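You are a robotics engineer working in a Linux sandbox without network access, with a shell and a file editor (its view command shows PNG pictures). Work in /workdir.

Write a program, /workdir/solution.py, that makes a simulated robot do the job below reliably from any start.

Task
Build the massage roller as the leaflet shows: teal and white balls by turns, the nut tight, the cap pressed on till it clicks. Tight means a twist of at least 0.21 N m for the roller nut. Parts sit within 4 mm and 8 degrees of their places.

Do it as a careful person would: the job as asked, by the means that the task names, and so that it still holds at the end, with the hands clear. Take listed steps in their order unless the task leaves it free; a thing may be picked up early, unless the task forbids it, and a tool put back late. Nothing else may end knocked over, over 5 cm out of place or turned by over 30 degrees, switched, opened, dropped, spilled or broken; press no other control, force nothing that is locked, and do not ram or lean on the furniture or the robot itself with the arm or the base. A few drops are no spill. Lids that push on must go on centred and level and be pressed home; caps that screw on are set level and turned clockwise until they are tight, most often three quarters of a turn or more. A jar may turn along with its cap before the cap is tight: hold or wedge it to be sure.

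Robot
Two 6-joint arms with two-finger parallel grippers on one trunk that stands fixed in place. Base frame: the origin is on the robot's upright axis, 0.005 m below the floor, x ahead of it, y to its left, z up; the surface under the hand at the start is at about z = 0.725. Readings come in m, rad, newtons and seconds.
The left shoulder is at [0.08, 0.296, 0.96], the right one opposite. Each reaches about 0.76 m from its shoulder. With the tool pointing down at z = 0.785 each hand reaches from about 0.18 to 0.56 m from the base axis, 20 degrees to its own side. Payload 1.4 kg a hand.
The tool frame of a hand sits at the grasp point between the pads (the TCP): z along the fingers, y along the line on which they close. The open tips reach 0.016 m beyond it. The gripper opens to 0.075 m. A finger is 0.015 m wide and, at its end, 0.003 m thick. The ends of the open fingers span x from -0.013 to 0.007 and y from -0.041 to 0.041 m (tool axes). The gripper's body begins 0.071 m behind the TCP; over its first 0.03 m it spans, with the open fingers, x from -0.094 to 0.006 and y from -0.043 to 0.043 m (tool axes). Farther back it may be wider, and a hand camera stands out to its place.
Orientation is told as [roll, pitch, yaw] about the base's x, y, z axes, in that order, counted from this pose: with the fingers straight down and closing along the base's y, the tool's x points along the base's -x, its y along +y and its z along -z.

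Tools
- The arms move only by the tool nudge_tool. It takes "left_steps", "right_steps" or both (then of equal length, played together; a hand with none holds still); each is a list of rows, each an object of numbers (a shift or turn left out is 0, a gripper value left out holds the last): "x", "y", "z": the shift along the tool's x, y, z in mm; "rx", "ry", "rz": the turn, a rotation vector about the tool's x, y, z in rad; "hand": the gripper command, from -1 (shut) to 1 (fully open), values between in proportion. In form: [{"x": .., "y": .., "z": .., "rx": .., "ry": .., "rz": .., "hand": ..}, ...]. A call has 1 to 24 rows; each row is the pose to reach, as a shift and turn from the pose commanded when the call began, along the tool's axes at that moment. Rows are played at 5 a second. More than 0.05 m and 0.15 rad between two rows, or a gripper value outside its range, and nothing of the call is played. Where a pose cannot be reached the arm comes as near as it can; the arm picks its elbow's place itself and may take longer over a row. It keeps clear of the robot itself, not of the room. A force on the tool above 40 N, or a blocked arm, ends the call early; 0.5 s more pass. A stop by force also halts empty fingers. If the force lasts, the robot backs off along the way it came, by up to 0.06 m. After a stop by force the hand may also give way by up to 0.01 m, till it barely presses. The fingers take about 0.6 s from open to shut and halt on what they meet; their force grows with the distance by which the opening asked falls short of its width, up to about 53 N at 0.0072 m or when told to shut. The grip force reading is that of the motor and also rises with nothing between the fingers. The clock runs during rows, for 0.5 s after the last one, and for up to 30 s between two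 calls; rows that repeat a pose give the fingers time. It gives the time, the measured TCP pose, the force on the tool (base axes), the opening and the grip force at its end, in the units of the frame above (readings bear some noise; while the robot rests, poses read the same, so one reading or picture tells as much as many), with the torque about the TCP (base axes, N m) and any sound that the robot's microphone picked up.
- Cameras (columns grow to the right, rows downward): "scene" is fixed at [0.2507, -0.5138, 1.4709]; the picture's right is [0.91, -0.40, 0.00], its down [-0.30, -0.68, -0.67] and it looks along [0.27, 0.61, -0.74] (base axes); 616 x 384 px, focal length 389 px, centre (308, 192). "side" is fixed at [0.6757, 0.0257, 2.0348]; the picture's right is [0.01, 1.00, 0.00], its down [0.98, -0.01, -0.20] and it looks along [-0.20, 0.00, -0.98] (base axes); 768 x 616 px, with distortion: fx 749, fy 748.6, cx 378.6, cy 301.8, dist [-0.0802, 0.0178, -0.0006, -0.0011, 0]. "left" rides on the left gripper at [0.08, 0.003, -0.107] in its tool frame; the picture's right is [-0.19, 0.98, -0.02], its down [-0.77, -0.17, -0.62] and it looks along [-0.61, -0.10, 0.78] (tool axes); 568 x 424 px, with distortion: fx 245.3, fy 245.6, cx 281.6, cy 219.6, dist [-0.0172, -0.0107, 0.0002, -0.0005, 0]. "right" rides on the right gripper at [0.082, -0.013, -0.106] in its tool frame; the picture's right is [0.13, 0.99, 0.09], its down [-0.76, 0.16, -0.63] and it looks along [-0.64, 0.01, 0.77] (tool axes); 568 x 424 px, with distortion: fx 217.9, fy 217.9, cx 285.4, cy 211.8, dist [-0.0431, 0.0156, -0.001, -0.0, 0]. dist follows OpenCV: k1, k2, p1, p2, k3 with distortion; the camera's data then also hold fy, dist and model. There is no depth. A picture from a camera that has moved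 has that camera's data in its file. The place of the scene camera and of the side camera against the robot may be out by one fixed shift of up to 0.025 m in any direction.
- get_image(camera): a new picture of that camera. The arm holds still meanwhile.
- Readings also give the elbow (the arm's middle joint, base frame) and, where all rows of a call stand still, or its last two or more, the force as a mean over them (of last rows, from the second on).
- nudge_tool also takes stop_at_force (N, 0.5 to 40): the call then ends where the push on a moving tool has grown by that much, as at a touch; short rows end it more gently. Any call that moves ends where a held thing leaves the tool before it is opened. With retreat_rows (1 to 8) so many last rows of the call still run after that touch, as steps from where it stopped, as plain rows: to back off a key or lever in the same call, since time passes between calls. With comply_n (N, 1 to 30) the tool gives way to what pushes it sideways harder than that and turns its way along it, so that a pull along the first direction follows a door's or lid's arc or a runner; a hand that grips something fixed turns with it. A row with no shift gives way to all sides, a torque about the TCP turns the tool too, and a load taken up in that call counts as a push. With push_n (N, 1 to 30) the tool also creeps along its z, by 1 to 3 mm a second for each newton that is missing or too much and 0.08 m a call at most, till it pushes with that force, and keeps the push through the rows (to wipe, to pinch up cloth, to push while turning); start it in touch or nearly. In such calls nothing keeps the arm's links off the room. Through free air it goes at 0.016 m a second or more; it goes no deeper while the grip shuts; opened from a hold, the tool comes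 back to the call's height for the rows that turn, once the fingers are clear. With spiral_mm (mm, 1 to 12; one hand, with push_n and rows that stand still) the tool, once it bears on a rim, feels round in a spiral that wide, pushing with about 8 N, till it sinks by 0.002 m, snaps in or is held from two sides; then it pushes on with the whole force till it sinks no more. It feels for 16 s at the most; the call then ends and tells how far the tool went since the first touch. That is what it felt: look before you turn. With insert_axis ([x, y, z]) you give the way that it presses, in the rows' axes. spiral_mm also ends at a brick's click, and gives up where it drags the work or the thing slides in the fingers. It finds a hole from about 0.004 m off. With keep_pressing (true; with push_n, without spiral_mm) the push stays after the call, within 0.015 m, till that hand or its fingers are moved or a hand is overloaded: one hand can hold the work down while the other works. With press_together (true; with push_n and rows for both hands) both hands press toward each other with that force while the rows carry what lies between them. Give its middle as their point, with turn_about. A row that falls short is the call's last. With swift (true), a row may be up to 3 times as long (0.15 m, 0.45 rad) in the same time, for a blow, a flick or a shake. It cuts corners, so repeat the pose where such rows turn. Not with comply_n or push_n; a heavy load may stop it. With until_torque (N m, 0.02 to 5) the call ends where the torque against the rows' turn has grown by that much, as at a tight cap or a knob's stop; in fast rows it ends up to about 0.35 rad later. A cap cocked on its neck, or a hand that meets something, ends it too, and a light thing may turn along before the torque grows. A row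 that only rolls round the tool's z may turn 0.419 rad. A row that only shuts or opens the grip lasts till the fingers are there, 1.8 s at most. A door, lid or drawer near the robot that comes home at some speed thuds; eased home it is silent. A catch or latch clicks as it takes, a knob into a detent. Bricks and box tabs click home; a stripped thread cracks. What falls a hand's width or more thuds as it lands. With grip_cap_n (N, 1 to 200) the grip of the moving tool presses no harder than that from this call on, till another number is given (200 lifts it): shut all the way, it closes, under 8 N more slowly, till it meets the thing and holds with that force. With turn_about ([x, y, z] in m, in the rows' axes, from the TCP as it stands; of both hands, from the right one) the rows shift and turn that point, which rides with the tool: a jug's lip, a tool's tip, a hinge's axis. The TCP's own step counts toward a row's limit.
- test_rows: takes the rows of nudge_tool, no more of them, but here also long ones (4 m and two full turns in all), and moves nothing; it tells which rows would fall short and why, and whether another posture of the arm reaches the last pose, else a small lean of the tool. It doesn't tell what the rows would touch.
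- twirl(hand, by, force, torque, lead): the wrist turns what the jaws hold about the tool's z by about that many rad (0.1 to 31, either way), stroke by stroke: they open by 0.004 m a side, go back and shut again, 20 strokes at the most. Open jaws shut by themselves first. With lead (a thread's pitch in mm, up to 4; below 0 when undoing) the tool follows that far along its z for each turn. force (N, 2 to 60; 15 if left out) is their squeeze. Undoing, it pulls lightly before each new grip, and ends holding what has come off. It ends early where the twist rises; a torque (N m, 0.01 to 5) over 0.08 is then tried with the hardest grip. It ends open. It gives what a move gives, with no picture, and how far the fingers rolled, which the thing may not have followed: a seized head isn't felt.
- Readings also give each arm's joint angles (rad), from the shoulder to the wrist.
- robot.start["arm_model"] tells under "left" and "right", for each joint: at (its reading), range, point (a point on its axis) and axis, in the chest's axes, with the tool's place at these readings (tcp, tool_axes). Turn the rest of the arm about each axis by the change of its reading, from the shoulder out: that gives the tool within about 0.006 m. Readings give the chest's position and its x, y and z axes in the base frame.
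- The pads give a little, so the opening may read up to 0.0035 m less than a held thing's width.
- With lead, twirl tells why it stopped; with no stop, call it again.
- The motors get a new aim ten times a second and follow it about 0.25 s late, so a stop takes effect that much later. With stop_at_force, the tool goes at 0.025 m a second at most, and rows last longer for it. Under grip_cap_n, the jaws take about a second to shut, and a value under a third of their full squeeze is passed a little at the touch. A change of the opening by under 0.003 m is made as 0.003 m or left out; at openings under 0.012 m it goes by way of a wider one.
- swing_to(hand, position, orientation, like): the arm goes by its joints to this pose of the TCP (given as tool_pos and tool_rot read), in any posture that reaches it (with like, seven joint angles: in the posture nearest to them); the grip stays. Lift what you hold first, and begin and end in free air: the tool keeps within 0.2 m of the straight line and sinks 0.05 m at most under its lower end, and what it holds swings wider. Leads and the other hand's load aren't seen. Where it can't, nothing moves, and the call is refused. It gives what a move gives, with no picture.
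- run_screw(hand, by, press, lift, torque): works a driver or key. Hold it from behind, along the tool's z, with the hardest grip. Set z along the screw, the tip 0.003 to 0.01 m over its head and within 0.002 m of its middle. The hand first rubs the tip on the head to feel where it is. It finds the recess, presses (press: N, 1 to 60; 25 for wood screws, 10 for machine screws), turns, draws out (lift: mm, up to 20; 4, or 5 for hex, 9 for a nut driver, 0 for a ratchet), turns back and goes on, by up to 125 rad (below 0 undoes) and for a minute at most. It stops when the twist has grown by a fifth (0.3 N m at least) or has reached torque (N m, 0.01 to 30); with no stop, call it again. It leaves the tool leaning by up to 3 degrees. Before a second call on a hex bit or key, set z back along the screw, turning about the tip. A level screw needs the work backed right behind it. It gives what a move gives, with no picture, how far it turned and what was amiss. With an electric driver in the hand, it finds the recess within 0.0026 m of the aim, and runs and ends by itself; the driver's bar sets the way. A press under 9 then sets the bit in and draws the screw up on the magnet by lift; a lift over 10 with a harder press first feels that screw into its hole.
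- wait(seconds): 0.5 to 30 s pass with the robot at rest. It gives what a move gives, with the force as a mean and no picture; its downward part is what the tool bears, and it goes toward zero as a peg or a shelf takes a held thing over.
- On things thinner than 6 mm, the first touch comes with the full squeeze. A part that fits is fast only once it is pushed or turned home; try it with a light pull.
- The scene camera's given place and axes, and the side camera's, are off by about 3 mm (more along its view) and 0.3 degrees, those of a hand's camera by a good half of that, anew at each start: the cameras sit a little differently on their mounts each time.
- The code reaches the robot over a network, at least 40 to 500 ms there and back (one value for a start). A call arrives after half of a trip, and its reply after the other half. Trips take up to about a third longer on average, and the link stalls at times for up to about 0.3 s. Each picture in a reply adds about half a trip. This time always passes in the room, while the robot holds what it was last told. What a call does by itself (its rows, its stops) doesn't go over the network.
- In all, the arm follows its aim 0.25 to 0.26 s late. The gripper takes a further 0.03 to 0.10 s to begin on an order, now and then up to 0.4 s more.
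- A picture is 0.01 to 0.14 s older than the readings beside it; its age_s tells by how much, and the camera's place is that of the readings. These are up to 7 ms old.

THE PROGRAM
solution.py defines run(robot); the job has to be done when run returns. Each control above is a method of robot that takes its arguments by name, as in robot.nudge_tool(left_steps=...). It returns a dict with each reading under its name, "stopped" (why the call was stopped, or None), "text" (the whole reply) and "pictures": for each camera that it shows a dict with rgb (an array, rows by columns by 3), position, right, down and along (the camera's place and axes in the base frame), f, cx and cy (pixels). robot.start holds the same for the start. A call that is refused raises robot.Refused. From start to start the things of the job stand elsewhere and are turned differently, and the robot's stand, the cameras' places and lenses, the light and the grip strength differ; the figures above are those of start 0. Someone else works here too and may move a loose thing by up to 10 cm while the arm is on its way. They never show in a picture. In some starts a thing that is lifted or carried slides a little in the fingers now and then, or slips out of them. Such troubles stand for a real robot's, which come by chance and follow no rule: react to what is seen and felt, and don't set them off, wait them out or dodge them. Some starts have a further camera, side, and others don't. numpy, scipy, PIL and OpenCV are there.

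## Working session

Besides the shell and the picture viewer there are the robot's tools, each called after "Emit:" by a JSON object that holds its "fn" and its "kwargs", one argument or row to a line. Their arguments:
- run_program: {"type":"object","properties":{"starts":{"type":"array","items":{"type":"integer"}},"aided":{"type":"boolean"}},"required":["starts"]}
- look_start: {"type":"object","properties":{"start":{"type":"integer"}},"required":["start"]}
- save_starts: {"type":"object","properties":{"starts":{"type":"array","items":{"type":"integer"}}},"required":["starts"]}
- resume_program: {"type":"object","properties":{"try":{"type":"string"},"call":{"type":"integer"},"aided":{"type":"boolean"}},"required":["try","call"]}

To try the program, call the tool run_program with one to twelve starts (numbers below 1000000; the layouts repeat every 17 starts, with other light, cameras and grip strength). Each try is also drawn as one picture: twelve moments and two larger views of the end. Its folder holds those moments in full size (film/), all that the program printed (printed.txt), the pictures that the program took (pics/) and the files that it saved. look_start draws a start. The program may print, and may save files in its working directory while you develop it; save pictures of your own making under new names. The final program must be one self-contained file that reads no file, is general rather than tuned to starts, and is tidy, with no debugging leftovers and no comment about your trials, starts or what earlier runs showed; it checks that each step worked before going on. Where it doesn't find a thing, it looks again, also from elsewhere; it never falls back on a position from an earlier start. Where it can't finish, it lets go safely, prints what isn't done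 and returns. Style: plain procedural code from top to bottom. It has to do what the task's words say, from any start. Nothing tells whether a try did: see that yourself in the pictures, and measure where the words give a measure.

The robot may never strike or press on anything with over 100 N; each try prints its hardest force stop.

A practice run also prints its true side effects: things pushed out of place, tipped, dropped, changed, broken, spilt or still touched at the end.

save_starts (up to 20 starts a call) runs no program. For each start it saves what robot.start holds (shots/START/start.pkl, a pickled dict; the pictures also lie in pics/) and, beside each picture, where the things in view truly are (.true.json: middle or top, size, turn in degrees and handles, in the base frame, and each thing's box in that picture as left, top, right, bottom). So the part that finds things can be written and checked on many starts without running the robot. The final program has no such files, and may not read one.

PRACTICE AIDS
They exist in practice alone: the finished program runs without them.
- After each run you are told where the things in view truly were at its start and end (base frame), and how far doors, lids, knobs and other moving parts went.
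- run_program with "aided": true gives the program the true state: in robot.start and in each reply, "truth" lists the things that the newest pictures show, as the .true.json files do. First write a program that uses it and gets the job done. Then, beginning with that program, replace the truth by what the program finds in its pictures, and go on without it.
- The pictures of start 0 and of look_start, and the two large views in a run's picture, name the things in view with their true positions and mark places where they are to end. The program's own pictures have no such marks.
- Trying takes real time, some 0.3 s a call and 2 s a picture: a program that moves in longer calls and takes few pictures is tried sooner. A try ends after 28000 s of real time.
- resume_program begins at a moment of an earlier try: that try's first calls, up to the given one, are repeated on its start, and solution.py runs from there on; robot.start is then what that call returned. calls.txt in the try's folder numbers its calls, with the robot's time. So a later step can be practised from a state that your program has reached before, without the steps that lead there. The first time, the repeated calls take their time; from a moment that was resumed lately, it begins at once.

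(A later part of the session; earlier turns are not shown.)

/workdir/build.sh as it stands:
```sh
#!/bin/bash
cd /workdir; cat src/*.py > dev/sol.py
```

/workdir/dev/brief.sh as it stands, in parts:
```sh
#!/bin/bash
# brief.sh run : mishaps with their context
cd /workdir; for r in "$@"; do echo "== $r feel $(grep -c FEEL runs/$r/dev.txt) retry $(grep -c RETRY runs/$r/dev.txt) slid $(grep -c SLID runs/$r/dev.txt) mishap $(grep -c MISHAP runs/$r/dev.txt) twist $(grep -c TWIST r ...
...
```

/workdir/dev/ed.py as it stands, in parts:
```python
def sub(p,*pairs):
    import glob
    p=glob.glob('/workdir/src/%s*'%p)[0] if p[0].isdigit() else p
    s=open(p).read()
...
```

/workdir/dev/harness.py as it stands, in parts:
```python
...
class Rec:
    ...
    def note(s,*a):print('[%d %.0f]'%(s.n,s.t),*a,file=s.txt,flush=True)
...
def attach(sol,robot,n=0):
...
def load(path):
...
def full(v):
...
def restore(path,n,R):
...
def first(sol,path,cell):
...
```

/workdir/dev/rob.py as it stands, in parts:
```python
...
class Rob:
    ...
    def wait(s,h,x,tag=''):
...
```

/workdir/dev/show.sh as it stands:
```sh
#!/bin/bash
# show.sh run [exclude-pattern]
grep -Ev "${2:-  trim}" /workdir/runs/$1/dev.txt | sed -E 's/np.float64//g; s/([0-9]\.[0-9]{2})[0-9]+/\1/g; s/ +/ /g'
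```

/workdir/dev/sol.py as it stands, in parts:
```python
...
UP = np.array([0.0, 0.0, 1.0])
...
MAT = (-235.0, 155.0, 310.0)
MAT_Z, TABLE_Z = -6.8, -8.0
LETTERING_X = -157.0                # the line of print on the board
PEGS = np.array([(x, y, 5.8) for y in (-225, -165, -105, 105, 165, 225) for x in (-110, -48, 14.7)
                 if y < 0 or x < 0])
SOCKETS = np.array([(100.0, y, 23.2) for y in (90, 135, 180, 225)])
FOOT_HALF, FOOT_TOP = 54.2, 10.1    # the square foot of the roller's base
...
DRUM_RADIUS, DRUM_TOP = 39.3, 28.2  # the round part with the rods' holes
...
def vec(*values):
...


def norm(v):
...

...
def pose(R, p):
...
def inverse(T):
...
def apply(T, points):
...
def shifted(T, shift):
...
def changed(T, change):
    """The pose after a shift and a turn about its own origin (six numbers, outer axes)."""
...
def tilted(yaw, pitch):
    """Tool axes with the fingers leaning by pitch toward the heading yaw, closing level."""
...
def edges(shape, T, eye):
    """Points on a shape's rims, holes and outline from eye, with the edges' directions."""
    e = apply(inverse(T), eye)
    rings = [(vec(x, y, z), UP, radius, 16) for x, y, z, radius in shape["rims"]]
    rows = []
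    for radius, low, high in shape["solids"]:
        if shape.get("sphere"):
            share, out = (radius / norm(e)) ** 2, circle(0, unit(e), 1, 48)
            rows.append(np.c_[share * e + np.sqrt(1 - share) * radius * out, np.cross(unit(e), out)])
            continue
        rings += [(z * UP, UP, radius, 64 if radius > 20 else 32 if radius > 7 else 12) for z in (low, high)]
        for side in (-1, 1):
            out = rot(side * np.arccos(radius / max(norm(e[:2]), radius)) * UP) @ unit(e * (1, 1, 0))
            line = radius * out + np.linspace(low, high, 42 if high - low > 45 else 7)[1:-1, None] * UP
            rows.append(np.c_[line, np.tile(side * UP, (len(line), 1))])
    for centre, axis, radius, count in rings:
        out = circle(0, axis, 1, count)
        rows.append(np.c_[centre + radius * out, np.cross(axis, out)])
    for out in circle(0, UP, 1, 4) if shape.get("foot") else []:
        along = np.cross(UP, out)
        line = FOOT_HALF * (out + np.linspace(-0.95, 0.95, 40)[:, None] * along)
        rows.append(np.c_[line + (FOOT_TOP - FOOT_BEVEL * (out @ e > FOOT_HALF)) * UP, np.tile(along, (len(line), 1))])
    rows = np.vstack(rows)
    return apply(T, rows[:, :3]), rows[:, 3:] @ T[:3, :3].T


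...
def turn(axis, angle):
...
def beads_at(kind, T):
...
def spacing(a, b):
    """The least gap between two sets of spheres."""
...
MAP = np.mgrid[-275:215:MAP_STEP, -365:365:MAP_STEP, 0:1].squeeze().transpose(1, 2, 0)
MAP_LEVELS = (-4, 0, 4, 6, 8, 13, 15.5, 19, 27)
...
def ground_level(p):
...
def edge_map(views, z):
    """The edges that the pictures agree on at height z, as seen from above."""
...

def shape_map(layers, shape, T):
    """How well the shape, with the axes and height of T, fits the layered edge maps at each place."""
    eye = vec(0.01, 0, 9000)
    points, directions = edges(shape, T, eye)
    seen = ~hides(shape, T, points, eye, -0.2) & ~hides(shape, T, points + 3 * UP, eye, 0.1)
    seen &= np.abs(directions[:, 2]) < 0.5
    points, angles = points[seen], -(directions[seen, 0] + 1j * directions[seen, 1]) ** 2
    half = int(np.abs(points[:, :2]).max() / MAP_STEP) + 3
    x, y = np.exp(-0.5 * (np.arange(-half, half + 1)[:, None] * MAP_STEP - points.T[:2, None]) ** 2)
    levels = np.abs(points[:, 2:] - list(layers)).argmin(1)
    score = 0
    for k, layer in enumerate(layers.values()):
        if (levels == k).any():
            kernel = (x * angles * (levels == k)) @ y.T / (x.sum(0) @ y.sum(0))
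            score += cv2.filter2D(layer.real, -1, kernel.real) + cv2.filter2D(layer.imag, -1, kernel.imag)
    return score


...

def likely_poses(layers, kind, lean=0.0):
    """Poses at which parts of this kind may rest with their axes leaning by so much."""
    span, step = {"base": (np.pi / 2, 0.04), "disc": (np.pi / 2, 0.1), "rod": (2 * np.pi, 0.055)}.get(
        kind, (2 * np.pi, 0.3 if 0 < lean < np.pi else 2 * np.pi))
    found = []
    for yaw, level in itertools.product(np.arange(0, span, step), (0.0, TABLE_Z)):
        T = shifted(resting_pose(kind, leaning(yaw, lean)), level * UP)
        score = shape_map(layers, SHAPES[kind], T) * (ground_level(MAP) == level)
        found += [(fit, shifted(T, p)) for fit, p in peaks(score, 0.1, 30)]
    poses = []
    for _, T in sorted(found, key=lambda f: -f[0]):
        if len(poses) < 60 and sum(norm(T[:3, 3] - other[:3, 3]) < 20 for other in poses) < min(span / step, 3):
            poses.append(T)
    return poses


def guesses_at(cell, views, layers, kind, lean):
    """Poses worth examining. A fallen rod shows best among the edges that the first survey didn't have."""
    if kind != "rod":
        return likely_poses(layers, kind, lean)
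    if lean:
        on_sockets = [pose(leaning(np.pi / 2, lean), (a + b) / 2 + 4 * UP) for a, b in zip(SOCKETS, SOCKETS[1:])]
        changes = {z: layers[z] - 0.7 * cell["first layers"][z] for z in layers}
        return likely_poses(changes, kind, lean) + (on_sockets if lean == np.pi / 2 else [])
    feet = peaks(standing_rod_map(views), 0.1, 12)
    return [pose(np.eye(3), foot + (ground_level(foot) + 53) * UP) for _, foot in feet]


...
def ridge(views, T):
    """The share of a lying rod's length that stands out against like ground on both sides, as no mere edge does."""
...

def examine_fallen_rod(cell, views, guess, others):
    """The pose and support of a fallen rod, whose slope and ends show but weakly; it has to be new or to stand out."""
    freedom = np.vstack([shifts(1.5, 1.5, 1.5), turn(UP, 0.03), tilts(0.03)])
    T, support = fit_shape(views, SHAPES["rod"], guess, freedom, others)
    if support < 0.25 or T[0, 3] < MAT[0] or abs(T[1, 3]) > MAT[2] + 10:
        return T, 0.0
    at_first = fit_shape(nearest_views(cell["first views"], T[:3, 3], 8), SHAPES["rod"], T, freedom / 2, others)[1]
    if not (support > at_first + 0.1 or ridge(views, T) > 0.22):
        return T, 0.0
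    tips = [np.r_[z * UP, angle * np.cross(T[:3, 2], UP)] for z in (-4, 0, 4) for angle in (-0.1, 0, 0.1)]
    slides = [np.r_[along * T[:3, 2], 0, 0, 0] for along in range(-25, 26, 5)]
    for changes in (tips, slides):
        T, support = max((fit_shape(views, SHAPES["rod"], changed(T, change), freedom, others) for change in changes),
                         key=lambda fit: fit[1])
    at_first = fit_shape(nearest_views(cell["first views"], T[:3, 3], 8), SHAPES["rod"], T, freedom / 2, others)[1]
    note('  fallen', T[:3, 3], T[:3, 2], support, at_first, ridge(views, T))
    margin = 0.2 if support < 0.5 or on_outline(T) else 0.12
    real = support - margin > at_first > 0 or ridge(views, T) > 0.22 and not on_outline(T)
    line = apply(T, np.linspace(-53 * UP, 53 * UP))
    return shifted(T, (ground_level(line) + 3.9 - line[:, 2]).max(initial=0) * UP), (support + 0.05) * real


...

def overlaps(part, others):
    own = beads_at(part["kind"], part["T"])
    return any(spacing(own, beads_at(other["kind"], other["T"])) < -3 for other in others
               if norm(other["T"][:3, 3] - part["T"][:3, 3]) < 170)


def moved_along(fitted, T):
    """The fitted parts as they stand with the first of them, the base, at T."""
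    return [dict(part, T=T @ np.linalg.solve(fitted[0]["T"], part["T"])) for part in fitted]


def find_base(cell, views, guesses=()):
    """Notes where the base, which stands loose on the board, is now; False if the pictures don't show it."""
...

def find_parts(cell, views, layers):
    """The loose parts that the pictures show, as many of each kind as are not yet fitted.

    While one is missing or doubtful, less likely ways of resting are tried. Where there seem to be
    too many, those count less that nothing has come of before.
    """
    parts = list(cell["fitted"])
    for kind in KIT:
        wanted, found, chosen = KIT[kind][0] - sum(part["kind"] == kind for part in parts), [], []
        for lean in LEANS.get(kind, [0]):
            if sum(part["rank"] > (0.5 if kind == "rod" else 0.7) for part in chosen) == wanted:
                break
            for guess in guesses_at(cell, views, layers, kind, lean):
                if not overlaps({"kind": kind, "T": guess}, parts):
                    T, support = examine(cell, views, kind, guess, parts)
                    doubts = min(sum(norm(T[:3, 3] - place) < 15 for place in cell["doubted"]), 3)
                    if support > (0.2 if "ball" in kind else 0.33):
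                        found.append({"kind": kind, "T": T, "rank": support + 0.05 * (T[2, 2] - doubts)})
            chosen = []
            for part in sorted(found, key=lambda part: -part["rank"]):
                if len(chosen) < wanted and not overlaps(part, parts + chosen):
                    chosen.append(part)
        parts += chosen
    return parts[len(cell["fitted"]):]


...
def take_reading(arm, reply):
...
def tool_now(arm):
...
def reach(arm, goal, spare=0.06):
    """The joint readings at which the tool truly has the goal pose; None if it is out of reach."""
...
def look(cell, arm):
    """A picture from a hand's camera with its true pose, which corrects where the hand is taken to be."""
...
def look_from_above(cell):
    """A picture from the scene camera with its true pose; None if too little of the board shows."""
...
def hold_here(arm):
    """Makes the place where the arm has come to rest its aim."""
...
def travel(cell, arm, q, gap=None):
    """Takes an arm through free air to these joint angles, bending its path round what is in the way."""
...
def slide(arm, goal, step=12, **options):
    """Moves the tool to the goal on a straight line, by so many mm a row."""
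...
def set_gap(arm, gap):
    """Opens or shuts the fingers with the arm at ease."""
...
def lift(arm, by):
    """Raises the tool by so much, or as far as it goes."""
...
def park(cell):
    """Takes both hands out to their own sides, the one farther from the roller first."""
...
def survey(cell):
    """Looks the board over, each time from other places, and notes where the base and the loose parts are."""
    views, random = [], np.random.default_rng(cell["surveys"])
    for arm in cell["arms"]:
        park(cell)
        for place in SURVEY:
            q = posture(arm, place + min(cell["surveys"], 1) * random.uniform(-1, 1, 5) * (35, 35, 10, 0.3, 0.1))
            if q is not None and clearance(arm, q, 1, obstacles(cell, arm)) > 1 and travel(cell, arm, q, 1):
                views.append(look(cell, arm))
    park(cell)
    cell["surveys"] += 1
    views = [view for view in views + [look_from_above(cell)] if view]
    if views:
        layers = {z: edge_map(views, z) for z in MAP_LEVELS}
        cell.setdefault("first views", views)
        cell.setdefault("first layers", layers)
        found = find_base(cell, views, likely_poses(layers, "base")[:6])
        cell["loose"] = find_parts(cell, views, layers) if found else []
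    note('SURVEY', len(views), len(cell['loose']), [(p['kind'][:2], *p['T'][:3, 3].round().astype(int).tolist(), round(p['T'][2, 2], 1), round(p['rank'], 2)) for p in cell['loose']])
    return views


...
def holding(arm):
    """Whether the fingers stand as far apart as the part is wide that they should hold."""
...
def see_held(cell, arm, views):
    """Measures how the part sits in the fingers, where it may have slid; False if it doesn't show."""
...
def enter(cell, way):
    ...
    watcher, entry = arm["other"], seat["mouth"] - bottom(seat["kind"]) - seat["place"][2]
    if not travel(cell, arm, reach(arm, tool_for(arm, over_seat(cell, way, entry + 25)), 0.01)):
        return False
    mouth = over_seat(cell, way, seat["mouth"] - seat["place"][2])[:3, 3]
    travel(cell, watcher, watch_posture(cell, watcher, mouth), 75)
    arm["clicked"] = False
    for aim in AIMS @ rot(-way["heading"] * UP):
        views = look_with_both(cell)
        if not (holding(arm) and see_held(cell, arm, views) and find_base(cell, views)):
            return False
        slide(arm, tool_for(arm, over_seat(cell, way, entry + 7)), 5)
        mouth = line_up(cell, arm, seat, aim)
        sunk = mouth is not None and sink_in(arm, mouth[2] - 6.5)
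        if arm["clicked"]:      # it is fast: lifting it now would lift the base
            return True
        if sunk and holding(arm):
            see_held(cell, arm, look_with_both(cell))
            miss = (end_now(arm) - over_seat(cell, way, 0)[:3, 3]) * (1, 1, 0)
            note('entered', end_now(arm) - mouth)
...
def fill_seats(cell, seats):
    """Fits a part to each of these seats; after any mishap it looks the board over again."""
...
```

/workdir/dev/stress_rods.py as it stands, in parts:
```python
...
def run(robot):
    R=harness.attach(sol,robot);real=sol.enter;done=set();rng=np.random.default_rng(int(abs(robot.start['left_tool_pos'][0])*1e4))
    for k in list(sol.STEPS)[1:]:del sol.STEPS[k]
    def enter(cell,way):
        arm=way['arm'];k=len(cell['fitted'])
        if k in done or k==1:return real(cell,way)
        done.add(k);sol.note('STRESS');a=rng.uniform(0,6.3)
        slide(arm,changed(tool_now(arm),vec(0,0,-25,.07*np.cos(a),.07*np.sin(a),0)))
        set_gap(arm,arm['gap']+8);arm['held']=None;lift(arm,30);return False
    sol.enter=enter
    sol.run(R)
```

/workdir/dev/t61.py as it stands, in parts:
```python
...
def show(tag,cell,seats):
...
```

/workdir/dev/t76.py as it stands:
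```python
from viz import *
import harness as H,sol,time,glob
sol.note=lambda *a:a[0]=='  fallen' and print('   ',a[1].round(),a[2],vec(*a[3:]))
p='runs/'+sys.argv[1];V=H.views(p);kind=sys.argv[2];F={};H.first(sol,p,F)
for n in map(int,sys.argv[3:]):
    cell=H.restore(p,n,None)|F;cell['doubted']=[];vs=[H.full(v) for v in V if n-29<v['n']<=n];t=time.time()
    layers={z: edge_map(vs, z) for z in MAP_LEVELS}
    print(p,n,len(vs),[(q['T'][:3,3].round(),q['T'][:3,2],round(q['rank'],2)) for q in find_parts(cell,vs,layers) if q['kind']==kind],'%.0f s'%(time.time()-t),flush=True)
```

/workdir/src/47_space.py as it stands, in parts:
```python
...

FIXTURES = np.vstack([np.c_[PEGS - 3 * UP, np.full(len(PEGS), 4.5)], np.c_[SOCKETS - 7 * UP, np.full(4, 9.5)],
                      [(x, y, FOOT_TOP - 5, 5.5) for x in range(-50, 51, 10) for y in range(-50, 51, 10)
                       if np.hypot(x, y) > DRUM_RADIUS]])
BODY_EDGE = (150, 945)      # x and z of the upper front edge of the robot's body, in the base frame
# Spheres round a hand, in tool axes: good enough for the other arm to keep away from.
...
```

View /workdir/v/a.png

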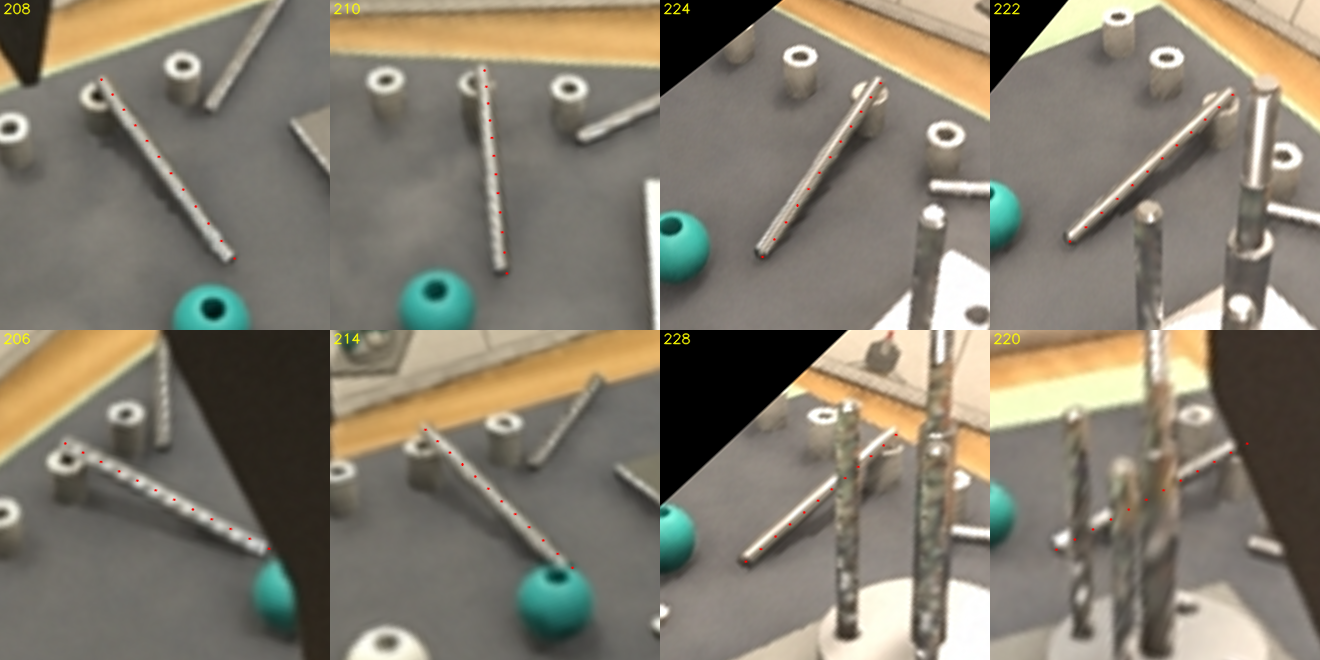

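```bash
cd /workdir && python - <<'EOF'
import sys;sys.path.insert(0,'dev')
from ed import *
sub('47',('''FIXTURES = np.vstack([np.c_[PEGS - 3 * UP, np.full(len(PEGS), 4.5)], np.c_[SOCKETS - 7 * UP, np.full(4, 9.5)],
                      [(x, y, FOOT_TOP - 5, 5.5) for x in range(-50, 51, 10) for y in range(-50, 51, 10)
                       if np.hypot(x, y) > DRUM_RADIUS]])
''','''FIXTURES = np.vstack([np.c_[PEGS - 3 * UP, np.full(len(PEGS), 4.5)], np.c_[SOCKETS - 7 * UP, np.full(4, 9.5)]])
'''))
sub('33',('''    rows = []
    for radius, low, high in shape["solids"]:
        size = min(''','''    grid = range(-50, 51, 10) if shape.get("foot") else []
    rows = [(x, y, FOOT_TOP - 5, 5.5) for x in grid for y in grid if np.hypot(x, y) > DRUM_RADIUS]
    for radius, low, high in shape["solids"]:
        size = min('''))
sub('35',
('''def likely_poses(layers, kind, lean=0.0):
    """Poses at which parts of this kind may rest with their axes leaning by so much."""''',
'''def likely_poses(layers, floor, kind, lean=0.0):
    """Poses at which parts of this kind may rest on the floor, a map of heights, with their axes leaning by so much."""'''),
('''np.arange(0, span, step), (0.0, TABLE_Z)):''','''np.arange(0, span, step), np.unique(floor)):'''),
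('''* (ground_level(MAP) == level)''','''* (floor == level)'''),
('''    if kind != "rod":
        return likely_poses(layers, kind, lean)
''','''    on_foot = np.abs(apply(inverse(cell["fitted"][0]["T"]), MAP)).max(2) < FOOT_HALF
    floor = np.where(on_foot, FOOT_TOP, ground_level(MAP))
    if kind != "rod":
        return likely_poses(layers, floor, kind, lean)
'''),
('''        return likely_poses(changes, kind, lean) + (on_sockets if lean == np.pi / 2 else [])
''','''        flat = lean == np.pi / 2
        return likely_poses(changes, floor if flat else ground_level(MAP), kind, lean) + (on_sockets if flat else [])
'''),
('''def examine_fallen_rod(''','''def afloat(T, others):
    """How far one half of a fallen rod at this pose would hang in the air, or sink into what it lies on."""
    line = apply(T, np.linspace(-50 * UP, 50 * UP, 40))
    props = np.vstack([FIXTURES] + [beads_at(part["kind"], part["T"]) for part in others])
    gaps = np.minimum(line[:, 2] - ground_level(line), (cdist(line, props[:, :3]) - props[:, 3]).min(1)) - 3.9
    return np.abs(gaps.reshape(2, -1).min(1)).max()


def examine_fallen_rod('''),
('''    if support < 0.25 or T[0, 3] < MAT[0] or abs(T[1, 3]) > MAT[2] + 10:
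''','''    if support < 0.25 or not MAT[0] < T[0, 3] < LEAFLET_X + 53 * abs(T[0, 2]) or abs(T[1, 3]) > MAT[2] + 10:
'''),
('''support, at_first, ridge(views, T))
''','''support, at_first, ridge(views, T), afloat(T, others))
'''),
('''    line = apply(T, np.linspace(-53 * UP, 53 * UP))
    return shifted(T, (ground_level(line) + 3.9 - line[:, 2]).max(initial=0) * UP), (support + 0.05) * real
''','''    support += 0.05 - 0.03 * np.clip(afloat(T, others) - 2.5, 0, 5)
    line = apply(T, np.linspace(-53 * UP, 53 * UP))
    return shifted(T, (ground_level(line) + 3.9 - line[:, 2]).max(initial=0) * UP), support * real
'''),
('''def overlaps(part, others):
    own = beads_at(part["kind"], part["T"])
    return any(spacing(own, beads_at(other["kind"], other["T"])) < -3 for other in others
               if norm(other["T"][:3, 3] - part["T"][:3, 3]) < 170)
''','''def overlaps(part, others):
    """Whether a part is in the place of one of the others. Two fallen rods side by side are one, seen twice."""
    kind, T = part["kind"], part["T"]
    for other in others:
        if norm(other["T"][:3, 3] - T[:3, 3]) < 170:
            alongside = kind == other["kind"] == "rod" and T[2, 2] < 0.7 and abs(T[:3, 2] @ other["T"][:3, 2]) > 0.9
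            if spacing(beads_at(kind, T), beads_at(other["kind"], other["T"])) < (5 if alongside else -3):
                return True
    return False
'''),
('''def find_parts(''','''def seek_base(cell, views, layers):
    """Looks for the base all over the board."""
    return find_base(cell, views, likely_poses(layers, np.zeros(MAP.shape[:2]), "base")[:6])


def find_parts('''),
('''def shape_map(''','''def edge_layers(views):
    return {z: edge_map(views, z) for z in MAP_LEVELS}


def shape_map('''),
)
sub('00',('''LETTERING_X = -157.0 ''','''LEAFLET_X = 190.0                   # nothing can be taken up nearer to the leaflet's stand
LETTERING_X = -157.0 '''))
sub('60',('''        layers = {z: edge_map(views, z) for z in MAP_LEVELS}
''','''        layers = edge_layers(views)
'''),('''        found = find_base(cell, views, likely_poses(layers, "base")[:6])
        cell["loose"] = find_parts(cell, views, layers) if found else []
''','''        cell["loose"] = find_parts(cell, views, layers) if seek_base(cell, views, layers) else []
'''))
sub('70',('''        if not (holding(arm) and see_held(cell, arm, views) and find_base(cell, views)):
            return False
''','''        if not find_base(cell, views):      # it has been moved, and has to be found before the arms withdraw
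            views += filter(None, [look_from_above(cell)])
            seek_base(cell, views, edge_layers(views))
            return False
        if not (holding(arm) and see_held(cell, arm, views)):
            return False
'''))
EOF
./build.sh
(for c in "038_start302 rod 281 535 603" "038_start308 rod 336" "034_start222 rod 144"; do python dev/t76.py $c ; done > /tmp/o1.txt 2>&1 &) ; (for c in "038_start304 rod 200" "031_start13 rod 200 232" "038_start300 rod 228"; do python dev/t76.py $c ; done > /tmp/o2.txt 2>&1 &); sleep 540; grep -h "^runs\|Error" /tmp/o1.txt /tmp/o2.txt; grep MARK runs/03[46]_start222/dev.txt | head -12
```

```text
runs/038_start302 281 11 [(array([114.,  42.,   4.]), array([-0.6,  0.8,  0. ]), np.float64(0.73)), (array([ 56., 122.,  16.]), array([0.96, 0.16, 0.23]), np.float64(0.51))] 89 s
runs/038_start302 535 11 [(array([111.,  39.,   4.]), array([-0.42,  0.91,  0.01]), np.float64(0.63)), (array([ 53., 123.,  17.]), array([0.96, 0.15, 0.23]), np.float64(0.56))] 82 s
runs/038_start302 603 11 [(array([111.,  39.,   5.]), array([-0.44,  0.9 ,  0.02]), np.float64(0.62)), (array([ 54., 123.,  16.]), array([-0.96, -0.16, -0.23]), np.float64(0.55))] 41 s
runs/038_start308 336 13 [(array([31., 33., 15.]), array([ 0.86, -0.5 ,  0.  ]), np.float64(0.62))] 44 s
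IndexError: list index out of range
runs/038_start304 200 11 [(array([176.,  33.,  -2.]), array([-0.4 , -0.92,  0.01]), np.float64(0.68)), (array([184., 202.,   1.]), array([-0.74, -0.67,  0.08]), np.float64(0.49)), (array([100., 289.,   1.]), array([-0.19, -0.98,  0.07]), np.float64(0.46))] 315 s
runs/031_start13 200 12 [(array([100., 184.,  31.]), array([-0.  ,  1.  , -0.05]), np.float64(0.55)), (array([153.,  65.,   3.]), array([-0.91, -0.4 ,  0.12]), np.float64(0.52))] 47 s
runs/031_start13 232 10 [(array([ 99., 190.,  27.]), array([-0.02,  1.  , -0.02]), np.float64(0.56)), (array([155.,  65.,   3.]), array([-0.91, -0.39,  0.13]), np.float64(0.53))] 43 s
runs/034_start222/dev.txt:[39 80] MARK part cpu 38
runs/034_start222/dev.txt:[80 167] MARK part cpu 42
runs/034_start222/dev.txt:[117 227] MARK part cpu 47
runs/034_start222/dev.txt:[156 292] MARK part cpu 53
runs/036_start222/dev.txt:[30 471] MARK part cpu 66
runs/036_start222/dev.txt:[87 604] MARK part cpu 148
runs/036_start222/dev.txt:[126 696] MARK part cpu 154
runs/036_start222/dev.txt:[177 806] MARK part cpu 225
```

```bash
cd /workdir && grep -h "^runs" /tmp/o2.txt | tail -1; cat > dev/mkresume.sh <<'EOF'
#!/bin/bash
# mkresume.sh run call maxsurveys
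cat > /workdir/solution.py <<EOT
import sys,os,pickle;sys.path.insert(0,'/workdir/dev')
import harness,sol
from sol import *
def run(robot):
    R=harness.attach(sol,robot,0);p='/workdir/runs/$1'
    n=[m for t,m,x in harness.load(p) if t=='state' and m<=$2][-1]
    cell=harness.restore(p,n,R);harness.first(sol,p,cell)
    r=R.wait(seconds=.5)
    for a in cell['arms']:take_reading(a,r)
    for a in cell['arms']:hold_here(a)
    real=sol.survey;most=cell['surveys']+$3
    def survey(cell):
        if cell['surveys']>=most:raise SystemExit
        return real(cell)
    sol.survey=survey
    try:
        sol.survey(cell);print(sol.fill_seats(cell,cell['seats']))
    except SystemExit:print('gave up')
    park(cell)
EOT
EOF
chmod +x dev/mkresume.sh; dev/mkresume.sh 038_start308 305 5
cat > dev/sum.sh <<'EOF'
#!/bin/bash
cd /workdir; dev/show.sh $1 '  trim|  sink|fallen|  held|  base|MARK|trimmed|pick 50|pick 28|travel .* [0-9.]+ [0-9.]+$' | sed -E "s/array//g; s/[()]//g; s/ ,/,/g; s/\['di'.*'nu'[^r]*//" | cut -c1-175
EOF
chmod +x dev/sum.sh
```

```text
runs/031_start13 232 10 [(array([ 99., 190.,  27.]), array([-0.02,  1.  , -0.02]), np.float64(0.56)), (array([155.,  65.,   3.]), array([-0.91, -0.39,  0.13]), np.float64(0.53))] 43 s
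```

Emit:
{"fn": "resume_program", "kwargs": {
  "try": "038_start308",
  "call": 305
}}

```text
start 308: the program ran to its end; ended at 1033 s after 125 calls; force stops 0; side effects: none; picture: runs/039_start308/film.png
truly, at the start (base frame, m): steel rod middle [0.603, 0.251, 0.778], turned -68.0 degrees; steel rod middle [0.611, 0.194, 0.778], turned 9.0 degrees; steel rod middle [0.589, 0.162, 0.778], turned 69.0 degrees; steel rod middle [0.586, 0.127, 0.778], turned -96.0 degrees; massage ball middle [0.326, -0.141, 0.738], turned 139.0 degrees; massage ball middle [0.411, -0.24, 0.73], turned 6.0 degrees; massage ball middle [0.474, 0.224, 0.738], turned -95.0 degrees; massage ball middle [0.433, -0.118, 0.738], turned -19.0 degrees; massage ball middle [0.369, 0.256, 0.738], turned -160.0 degrees; massage ball middle [0.444, -0.042, 0.738], turned 36.0 degrees; massage ball middle [0.305, -0.23, 0.73], turned -40.0 degrees; massage ball middle [0.401, 0.293, 0.738], turned 132.0 degrees; massage ball middle [0.375, -0.078, 0.738], turned -26.0 degrees; massage ball middle [0.453, 0.277, 0.738], turned -112.0 degrees; massage ball middle [0.35, 0.157, 0.738], turned -162.0 degrees; massage ball middle [0.509, 0.14, 0.738], turned 134.0 degrees
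truly, at the end (base frame, m): steel rod middle [0.474, 0.023, 0.79], turned -95.0 degrees; steel rod middle [0.518, 0.06, 0.79], turned -19.0 degrees; steel rod middle [0.477, 0.064, 0.79], turned 41.0 degrees; steel rod middle [0.514, 0.019, 0.79], turned 94.0 degrees; massage ball middle [0.326, -0.141, 0.738], turned 139.0 degrees; massage ball middle [0.411, -0.24, 0.73], turned 6.0 degrees; massage ball middle [0.474, 0.224, 0.738], turned -95.0 degrees; massage ball middle [0.433, -0.118, 0.738], turned -19.0 degrees; massage ball middle [0.369, 0.256, 0.738], turned -160.0 degrees; massage ball middle [0.444, -0.042, 0.738], turned 36.0 degrees; massage ball middle [0.305, -0.23, 0.73], turned -40.0 degrees; massage ball middle [0.401, 0.293, 0.738], turned 132.0 degrees; massage ball middle [0.375, -0.078, 0.738], turned -26.0 degrees; massage ball middle [0.454, 0.277, 0.738], turned -112.0 degrees; massage ball middle [0.35, 0.157, 0.738], turned -162.0 degrees; massage ball middle [0.509, 0.14, 0.738], turned 134.0 degrees
True
```

```bash
cd /workdir && dev/sum.sh 039_start308; dev/mkresume.sh 038_start302 202 7
```

```text
[34 797] SURVEY 13 17 ro', 32, 32, 15, 0.0, 0.61]
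[34 797] PLAN 'left', 'rod', [31.67, 32.13, 14.65], 0.00, [ 0.94, 0.34, 0.06, -117.52, -23.75, 7.16], [ 2.15, 0., 9., 0., 20.57]
[40 839] pick 0 0.31 [-0.57 0.29 -0.07] 47.82 True
[45 846] gap 6.8 [ 0.66 0.76 -2.26]
[46 848] SET DOWN [ 0.94 0.34 0.06 -117.52 -23.75 7.16]
[52 864] MISHAP
[81 922] SURVEY 12 17 ro', -117, -25, 4, -0.0, 0.61]
[81 922] PLAN 'left', 'rod', [-116.52, -24.84, 4.19], -0.00, [20.7, 20.7, 66. ], [ 1.2, 0., -0.94, 5., 3.73]
[91 970] pick 0 0.29 [-0.52 0.39 0. ] 116.64 True
[95 975] gap 6.2 [-1.16 -2.14 0.46]
[114 1010] entered [-1.33 -0.49 -6.52]
[121 1019] SITS rod 0.71 [-0.14 -0.24 -1.34]
```

Emit:
{"fn": "resume_program", "kwargs": {
  "try": "038_start302",
  "call": 202
}}

```text
start 302: the program ran to its end; ended at 1225 s after 341 calls; force stops 0; side effects: none; picture: runs/040_start302/film.png
truly, at the start (base frame, m): steel rod middle [0.587, 0.184, 0.776], turned 120.0 degrees; steel rod middle [0.569, 0.117, 0.776], turned 44.0 degrees; steel rod middle [0.582, 0.077, 0.776], turned -94.0 degrees; steel rod middle [0.558, 0.029, 0.776], turned -70.0 degrees; massage ball middle [0.428, 0.244, 0.728], turned 160.0 degrees; massage ball middle [0.462, 0.165, 0.736], turned 71.0 degrees; massage ball middle [0.459, 0.091, 0.736], turned -70.0 degrees; massage ball middle [0.38, 0.046, 0.736], turned -150.0 degrees; massage ball middle [0.433, -0.14, 0.736], turned 130.0 degrees; massage ball middle [0.413, -0.193, 0.736], turned 115.0 degrees; massage ball middle [0.395, 0.183, 0.736], turned -23.0 degrees; massage ball middle [0.309, -0.241, 0.736], turned -134.0 degrees; massage ball middle [0.35, -0.232, 0.736], turned 106.0 degrees; massage ball middle [0.376, 0.106, 0.736], turned 164.0 degrees; massage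 ball middle [0.417, -0.286, 0.736], turned -175.0 degrees; massage ball middle [0.254, -0.147, 0.728], turned 150.0 degrees
truly, at the end (base frame, m): steel rod middle [0.454, -0.029, 0.788], turned 83.0 degrees; steel rod middle [0.451, -0.07, 0.788], turned 13.0 degrees; steel rod middle [0.492, -0.073, 0.788], turned -58.0 degrees; steel rod middle [0.495, -0.032, 0.788], turned -77.0 degrees; massage ball middle [0.428, 0.244, 0.728], turned 160.0 degrees; massage ball middle [0.462, 0.165, 0.736], turned 71.0 degrees; massage ball middle [0.459, 0.091, 0.736], turned -70.0 degrees; massage ball middle [0.379, 0.047, 0.736], turned -153.0 degrees; massage ball middle [0.433, -0.14, 0.736], turned 130.0 degrees; massage ball middle [0.413, -0.193, 0.736], turned 115.0 degrees; massage ball middle [0.395, 0.183, 0.736], turned -23.0 degrees; massage ball middle [0.309, -0.241, 0.736], turned -134.0 degrees; massage ball middle [0.35, -0.232, 0.736], turned 106.0 degrees; massage ball middle [0.376, 0.106, 0.736], turned 164.0 degrees; massage ball middle [0.417, -0.286, 0.736], turned -175.0 degrees; massage ball middle [0.254, -0.147, 0.728], turned 150.0 degrees
True
```

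```bash
cd /workdir && dev/sum.sh 040_start302; cat > dev/base_moved.py <<'EOF'
import sys,os,pickle;sys.path.insert(0,'/workdir/dev')
import harness,sol
from sol import *
def run(robot):
    """drags the base somewhere else behind the program's back, before the first ball"""
    R=harness.attach(sol,robot);real=sol.fill_seats;rng=np.random.default_rng(int(abs(robot.start['left_tool_pos'][0])*1e4))
    def fill_seats(cell,seats):
        if len(cell['fitted'])==5:
            park(cell);B=cell['fitted'][0];S=np.vstack([FIXTURES]+[beads_at(p['kind'],p['T']) for p in cell['loose']])
            for _ in range(200):
                a=rng.uniform(0,6.3);d=rng.uniform(45,90)*vec(np.cos(a),np.sin(a),0)
                if min(spacing(beads_at('base',shifted(B['T'],k*d)),S) for k in np.linspace(0,1,12))>8:break
            else:d=vec(40,0,0)
            arm=cell['arms'][0];Rm=tilted(-.6,.7);T=pose(Rm,apply(B['T'],130*UP)-6*Rm[:,2])
            travel(cell,arm,reach(arm,shifted(T,60*UP)),30);look(cell,arm)
            T=shifted(T,24*UP);slide(arm,T,6);set_gap(arm,0);slide(arm,shifted(T,12*UP),4)
            slide(arm,changed(shifted(T,12*UP+d),turn(UP,rng.uniform(-.4,.4))[0]),4,free=False);slide(arm,shifted(tool_now(arm),(T[2,3]-tool_now(arm)[2,3])*UP),4,free=False)
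            set_gap(arm,30);lift(arm,70);sol.note('MOVED',d)
        return real(cell,seats)
    sol.fill_seats=fill_seats
    sol.run(R)
EOF
cp dev/base_moved.py solution.py
```

```text
[34 468] no view look_from_above
[34 468] SURVEY 12 18 ro', 113, 42, 5, 0.0, 0.71, 'ro', 52, 124, 17, 0.2, 0.56]
[34 468] PLAN 'left', 'rod', [ 52.44, 123.65, 17.47], 0.21, [20.7, 20.7, 66. ], [ 1.2, 0., -0.94, 5., 15.98]
[45 516] pick 0 0.31 [-0.25 -0.1 -0. ] 167.90 True
[49 520] gap 0.0 [-5.82 3.13 12.98]
[51 525] MISHAP
[81 579] no view look_from_above
[81 579] SURVEY 11 18 ro', 114, 43, 4, -0.0, 0.73, 'ro', 52, 124, 17, 0.2, 0.54]
[81 579] PLAN 'left', 'rod', [ 52.14, 123.83, 17.19], 0.21, [ -0.15, 0.99, 0.04, -139.15, -18.64, 6.22], [-1.55, 3.14, 9., 0., 13.58]
[87 620] pick 0 0.42 [-0.21 0.06 -0.02] 114.69 True
[91 625] gap 6.6 [-0.84 0.66 0.31]
[92 627] SET DOWN [ -0.15 0.99 0.04 -139.15 -18.64 6.22]
[99 643] MISHAP
[130 700] no view look_from_above
[130 700] SURVEY 12 18 ro', 114, 42, 4, 0.0, 0.72, 'ro', -143, -17, 4, 0.0, 0.56]
[130 700] PLAN 'right', 'rod', [-142.72, -16.87, 4.14], 0.00, [ 20.7, -20.7, 66. ], [1.2, 0., 0.94, 5., 3.34]
[133 738] MISHAP
[162 793] no view look_from_above
[162 793] SURVEY 11 18 ro', 114, 43, 4, 0.0, 0.69, 'ro', -113, 42, 7, 0.1, 0.55]
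[162 793] PLAN 'right', 'rod', [-113.19, 41.88, 7.11], 0.06, [ 20.7, -20.7, 66. ], [1.2, 0., 0.94, 5., 3.7 ]
[169 835] pick 0 0.33 [-0.45 0.15 -0. ] 94.86 True
[173 840] gap 6.6 [-0.43 -2.79 2.46]
[179 858] SLID 0.68 0.60 [-3.65 0.22 0.69 -0. -0.05 0. ]
[191 870] entered [-0.39 0.45 -5.44]
[198 878] SITS rod 0.58 [-0.13 0.45 -1.13]
[202 890] PLAN 'right', 'rod', [113.56, 42.6, 4.3 ], 0.00, [ 0., -0., 1., -25.08, 108.83, 53. ], [ 0.95, 0., 9., 0., 16.78]
[209 930] pick 0 0.38 [ 0.19 -0.14 0. ] 134.59 True
[215 937] gap 0.0 [-7.62 -7.28 8.1 ]
[217 942] MISHAP
[249 1004] no view look_from_above
[249 1004] SURVEY 12 17 ro', 121, 48, 5, -0.0, 0.62]
[249 1004] PLAN 'left', 'rod', [121.27, 47.74, 5.13], -0.00, [ 0.42, 0.91, 0.04, 37.89, 135.1, 6.08], [-1.1, 3.14, 9., 0., 18.94]
[258 1050] pick 0 0.54 [-0.72 -0.16 -0.08] 78.11 True
[263 1056] gap 6.4 [ 3.87 1.54 -0.8 ]
[264 1059] SET DOWN [ 0.42 0.91 0.04 37.89 135.1 6.08]
[271 1074] MISHAP
[300 1129] no view look_from_above
[300 1129] SURVEY 11 17 ro', 31, 133, 5, -0.0, 0.58]
[300 1129] PLAN 'left', 'rod', [ 31.48, 133.41, 4.72], -0.00, [20.7, 20.7, 66. ], [ 1.35, 0., -0.94, 5., 3.66]
[308 1172] pick 0 0.38 [0.25 0.58 0. ] 90.20 True
[312 1177] gap 6.4 [-3.07 -2.58 3. ]
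[330 1204] entered [-0.24 -0.71 -6.57]
[337 1213] SITS rod 0.57 [-0.07 -0.68 -0.81]
```

Emit:
{"fn": "run_program", "kwargs": {
  "starts": [310,311]
}}

```text
start 310: the program ran to its end; ended at 2121 s after 1127 calls; force stops 0; side effects: none; picture: runs/041_start310/film.png
truly, at the start (base frame, m): steel rod middle [0.641, 0.116, 0.774], turned 61.0 degrees; steel rod middle [0.651, 0.084, 0.774], turned -62.0 degrees; steel rod middle [0.672, 0.026, 0.774], turned 153.0 degrees; steel rod middle [0.646, -0.037, 0.774], turned -82.0 degrees; massage ball middle [0.55, 0.14, 0.734], turned 111.0 degrees; massage ball middle [0.475, -0.387, 0.726], turned 23.0 degrees; massage ball middle [0.508, 0.085, 0.734], turned 82.0 degrees; massage ball middle [0.414, 0.046, 0.734], turned 10.0 degrees; massage ball middle [0.521, 0.02, 0.734], turned 37.0 degrees; massage ball middle [0.484, -0.239, 0.734], turned 167.0 degrees; massage ball middle [0.33, -0.303, 0.726], turned 73.0 degrees; massage ball middle [0.422, -0.279, 0.734], turned -8.0 degrees; massage ball middle [0.43, 0.087, 0.734], turned -34.0 degrees; massage ball middle [0.442, 0.137, 0.734], turned 33.0 degrees; massage ball middle [0.516, -0.193, 0.734], turned -105.0 degrees; massage ball middle [0.345, -0.243, 0.726], turned 132.0 degrees
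truly, at the end (base frame, m): steel rod middle [0.572, -0.086, 0.786], turned 14.0 degrees; steel rod middle [0.569, -0.127, 0.786], turned -52.0 degrees; steel rod middle [0.528, -0.124, 0.786], turned 172.0 degrees; steel rod middle [0.531, -0.083, 0.786], turned -101.0 degrees; massage ball middle [0.531, -0.083, 0.762], turned 74.0 degrees; massage ball middle [0.569, -0.127, 0.789], turned 16.0 degrees; massage ball middle [0.531, -0.083, 0.816], turned 91.0 degrees; massage ball middle [0.528, -0.124, 0.762], turned 3.0 degrees; massage ball middle [0.572, -0.086, 0.762], turned 20.0 degrees; massage ball middle [0.569, -0.127, 0.762], turned 62.0 degrees; massage ball middle [0.572, -0.085, 0.816], turned 29.0 degrees; massage ball middle [0.569, -0.126, 0.816], turned -103.0 degrees; massage ball middle [0.572, -0.085, 0.789], turned -101.0 degrees; massage ball middle [0.529, -0.124, 0.816], turned -33.0 degrees; massage ball middle [0.529, -0.124, 0.789], turned -121.0 degrees; massage ball middle [0.531, -0.083, 0.789], turned 147.0 degrees
The massage roller is built.

start 311: the program ran to its end; ended at 1960 s after 1084 calls; force stops 0; side effects: none; picture: runs/041_start311/film.png
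truly, at the start (base frame, m): steel rod middle [0.561, 0.125, 0.78], turned -85.0 degrees; steel rod middle [0.529, 0.107, 0.78], turned -25.0 degrees; steel rod middle [0.537, 0.055, 0.78], turned 143.0 degrees; steel rod middle [0.566, -0.006, 0.78], turned -125.0 degrees; massage ball middle [0.433, 0.216, 0.732], turned -171.0 degrees; massage ball middle [0.376, -0.392, 0.733], turned -33.0 degrees; massage ball middle [0.436, 0.03, 0.74], turned 48.0 degrees; massage ball middle [0.41, 0.104, 0.74], turned 154.0 degrees; massage ball middle [0.328, -0.236, 0.74], turned -34.0 degrees; massage ball middle [0.325, -0.053, 0.74], turned -10.0 degrees; massage ball middle [0.238, -0.219, 0.732], turned 86.0 degrees; massage ball middle [0.23, 0.185, 0.733], turned 2.0 degrees; massage ball middle [0.39, -0.215, 0.74], turned 62.0 degrees; massage ball middle [0.324, 0.063, 0.74], turned -8.0 degrees; massage ball middle [0.405, -0.262, 0.74], turned 133.0 degrees; massage ball middle [0.258, -0.14, 0.732], turned 172.0 degrees
truly, at the end (base frame, m): steel rod middle [0.505, -0.084, 0.792], turned -109.0 degrees; steel rod middle [0.531, -0.052, 0.792], turned -96.0 degrees; steel rod middle [0.499, -0.026, 0.792], turned 76.0 degrees; steel rod middle [0.474, -0.058, 0.792], turned -165.0 degrees; massage ball middle [0.499, -0.026, 0.822], turned 29.0 degrees; massage ball middle [0.531, -0.052, 0.822], turned 74.0 degrees; massage ball middle [0.499, -0.026, 0.768], turned -20.0 degrees; massage ball middle [0.473, -0.058, 0.768], turned -179.0 degrees; massage ball middle [0.499, -0.026, 0.795], turned -68.0 degrees; massage ball middle [0.506, -0.084, 0.768], turned 19.0 degrees; massage ball middle [0.474, -0.058, 0.822], turned -162.0 degrees;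 massage ball middle [0.506, -0.084, 0.822], turned 69.0 degrees; massage ball middle [0.473, -0.058, 0.795], turned -23.0 degrees; massage ball middle [0.531, -0.052, 0.768], turned -57.0 degrees; massage ball middle [0.531, -0.052, 0.795], turned 107.0 degrees; massage ball middle [0.505, -0.084, 0.795], turned 141.0 degrees
The massage roller is built.
```

```bash
cd /workdir; grep -h MOVED runs/041*/dev.txt; dev/brief.sh 041_start310 041_start311; for r in 310 311; do grep "  base" runs/041_start$r/dev.txt | awk -F'[][ ]+' '$2>190 && $2<290' | cut -c1-70| head -8; done; python dev/t72.py 041
```

```text
[203 423] MOVED [80.6  -1.97  0.  ]
[199 366] MOVED [ 73.12 -31.99   0.  ]
== 041_start310 feel 1 retry 0 slid 1 mishap 1 twist 0 oncap 0 [1090 2053] MARK part cpu 183
[564 1075] PLAN 'right', 'white ball', [-207.76, -213.47, 5.92], 1.0, [20.7, 20.7, 96.7], [ 0.45, 1.57, 0.79, 24., 2.79]
[566 1081] pick 50 0.62 [0.18 0.15 0.01] 213.37 True
[568 1084] pick 28 0.52 [0.02 0.1 0.01] 159.93 True
[571 1089] pick 0 0.61 [-0.11 -0.43 -0.05] 143.59 False
[572 1091] gap 28.0 [1.37 0.17 0.5 ]
[586 1117] SLID 0.53 0.38 [-0.01 0.09 0.03 -0. -0. -0. ]
[601 1137] entered [-1.8 -0.62 -9.26]
[606 1144] SITS white ball 0.72 [-0.19 0.42 -0.42]
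[682 1286] PLAN 'right', 'disc', [ 100.85, -259.27, 13.09], 0.98, [ 0., 0., 125.], [ 0.6, -1.41, 0.16, 5., 3.27]
[684 1292] pick 50 0.33 [ 1.06 -0.61 0.09] 60.02 True
[686 1295] pick 28 0.32 [-0.28 -0.04 -0.01] 71.89 True
[687 1298] MISHAP
== 041_start311 feel 1 retry 0 slid 3 mishap 1 twist 0 oncap 0 [1045 1895] MARK part cpu 203
[39 82] PLAN 'left', 'rod', [ 82.22, 131.73, 53.42], 1.0, [-20.7, 20.7, 66. ], [ 1.05, -0.31, -0.79, 5., 1.37]
[41 110] pick 50 0.73 [-1.1 -0.09 -0.12] 79.83 True
[43 112] pick 28 0.75 [ 2.33 -0.79 0.42] 87.54 True
[45 115] pick 0 0.74 [-0.16 -0.11 -0.04] 97.15 True
[46 117] gap 6.6 [ 1.33 -0.6 0.1 ]
[51 127] SLID 0.45 0.37 [ 0.02 -0.16 -3.06 0.01 -0. -0.01]
[64 139] entered [-0.08 -0.26 -6.76]
[71 148] SITS rod 0.42 [ 0.96 -0.74 1.15]
[75 159] PLAN 'left', 'rod', [110.26, 69.88, 53.37], 1.0, [-20.7, -20.7, 66. ], [ 1.2, -0.63, -0.63, 5., 1.48]
[78 168] pick 50 0.61 [-2.64 1.93 -0.53] 59.44 True
[80 170] pick 28 0.55 [-0.47 -0.09 -0.08] 68.87 True
[82 173] pick 0 0.54 [ 0.16 0.21 -0. ] 62.03 True
[83 175] gap 6.8 [ 0.32 -1.94 0.81]
[99 198] SLID 0.57 0.49 [ 5.35 0.23 -3.59 0. -0.03 -0. ]
[99 198] entered [-1.27 1.96 -9.83]
[105 205] SITS rod 0.44 [ 0.41 -0.3 -1.22]
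[202 373] PLAN 'left', 'teal ball', [-132.41, 28.99, 14.54], 1.0, [-20.7, 20.7, 42.1], [ 0.6, -0.94, -0.79, 30., 2.23]
[204 390] pick 50 0.78 [-0.69 0.29 -0.06] 212.63 True
[206 393] pick 28 0.67 [-0.34 0.4 -0.06] 176.82 False
[209 397] pick 0 0.66 [-0.48 0.57 -0.14] 110.76 False
[210 399] gap 29.1 [-1.45 -0.62 0.09]
[216 409] MISHAP
[217 415] SET DOWN [ 0. 0. 1. -117.97 11.99 13.9 ]
[293 580] PLAN 'left', 'teal ball', [-19.28, 108.74, 14.84], 1.0, [-20.7, 20.7, 42.1], [ 0.6, -0.31, -0.79, 30., 2.7 ]
[295 595] pick 50 0.81 [-0.62 0.39 -0.07] 178.13 True
[297 598] pick 28 0.79 [-0.33 0.08 -0.04] 150.69 True
[300 602] pick 0 0.58 [-0.92 0.54 -0.2 ] 89.44 False
[301 604] gap 27.40 [ 1.16 -0.6 -2.26]
[309 618] SLID 0.74 0.58 [-1.6 -0.02 2.43 0. 0. 0. ]
[315 625] entered [-2.34 2.47 -6.36]
[320 634] SITS teal ball 0.69 [-0.85 0.25 0.59]
[217 457]   base 0.5900996590431932 [0.04 0.38] -2
[220 460]   base 0.5882828116295631 [0.07 0.28] -3
[230 474]   base 0.5938293346647251 [0.1 0.5] 2
[250 524]   base 0.5961131389054403 [ 0.4  -0.09] 2
[253 527]   base 0.6024424395345125 [ 0.46 -0.04] 1
[260 536]   base 0.6041515835415364 [0.33 0.07] 1
[267 545]   base 0.5898356217266326 [ 0.45 -0.1 ] 5
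[283 569]   base 0.5633212101163952 [0.28 0.06] 3
[215 409]   base 0.15355478205912615 [ 3.08 -0.12] 3
[216 409]   base 0.6598669196308643 [45.16 22.73] -693
[253 487]   base 0.6184875936433489 [45.2  22.61] -698
[268 546]   base 0.6347318177762894 [45.6  22.24] -700
[271 549]   base 0.6294288189213636 [45.52 22.26] -702
[275 553]   base 0.6368656747478967 [45.5  22.27] -700
[278 555]   base 0.6294831206765429 [45.6  22.19] -701
[289 569]   base 0.6420747622688158 [45.58 22.27] -701
041_start310  r 0.6 1.57 -0.78 n 18 maxdisp [-6.9  2.2 -6.3] wander [-0.2  0.1 -8.1] F [-0.7 -1.1 13.9] tw 0.12 0.61
041_start311  r 0.45 1.72 -0.62 n 18 maxdisp [-4.4  2.3 -3.3] wander [ 0.1  0.1 -7.8] F [-0.5 -1.1 14. ] tw 0.11 0.56
```

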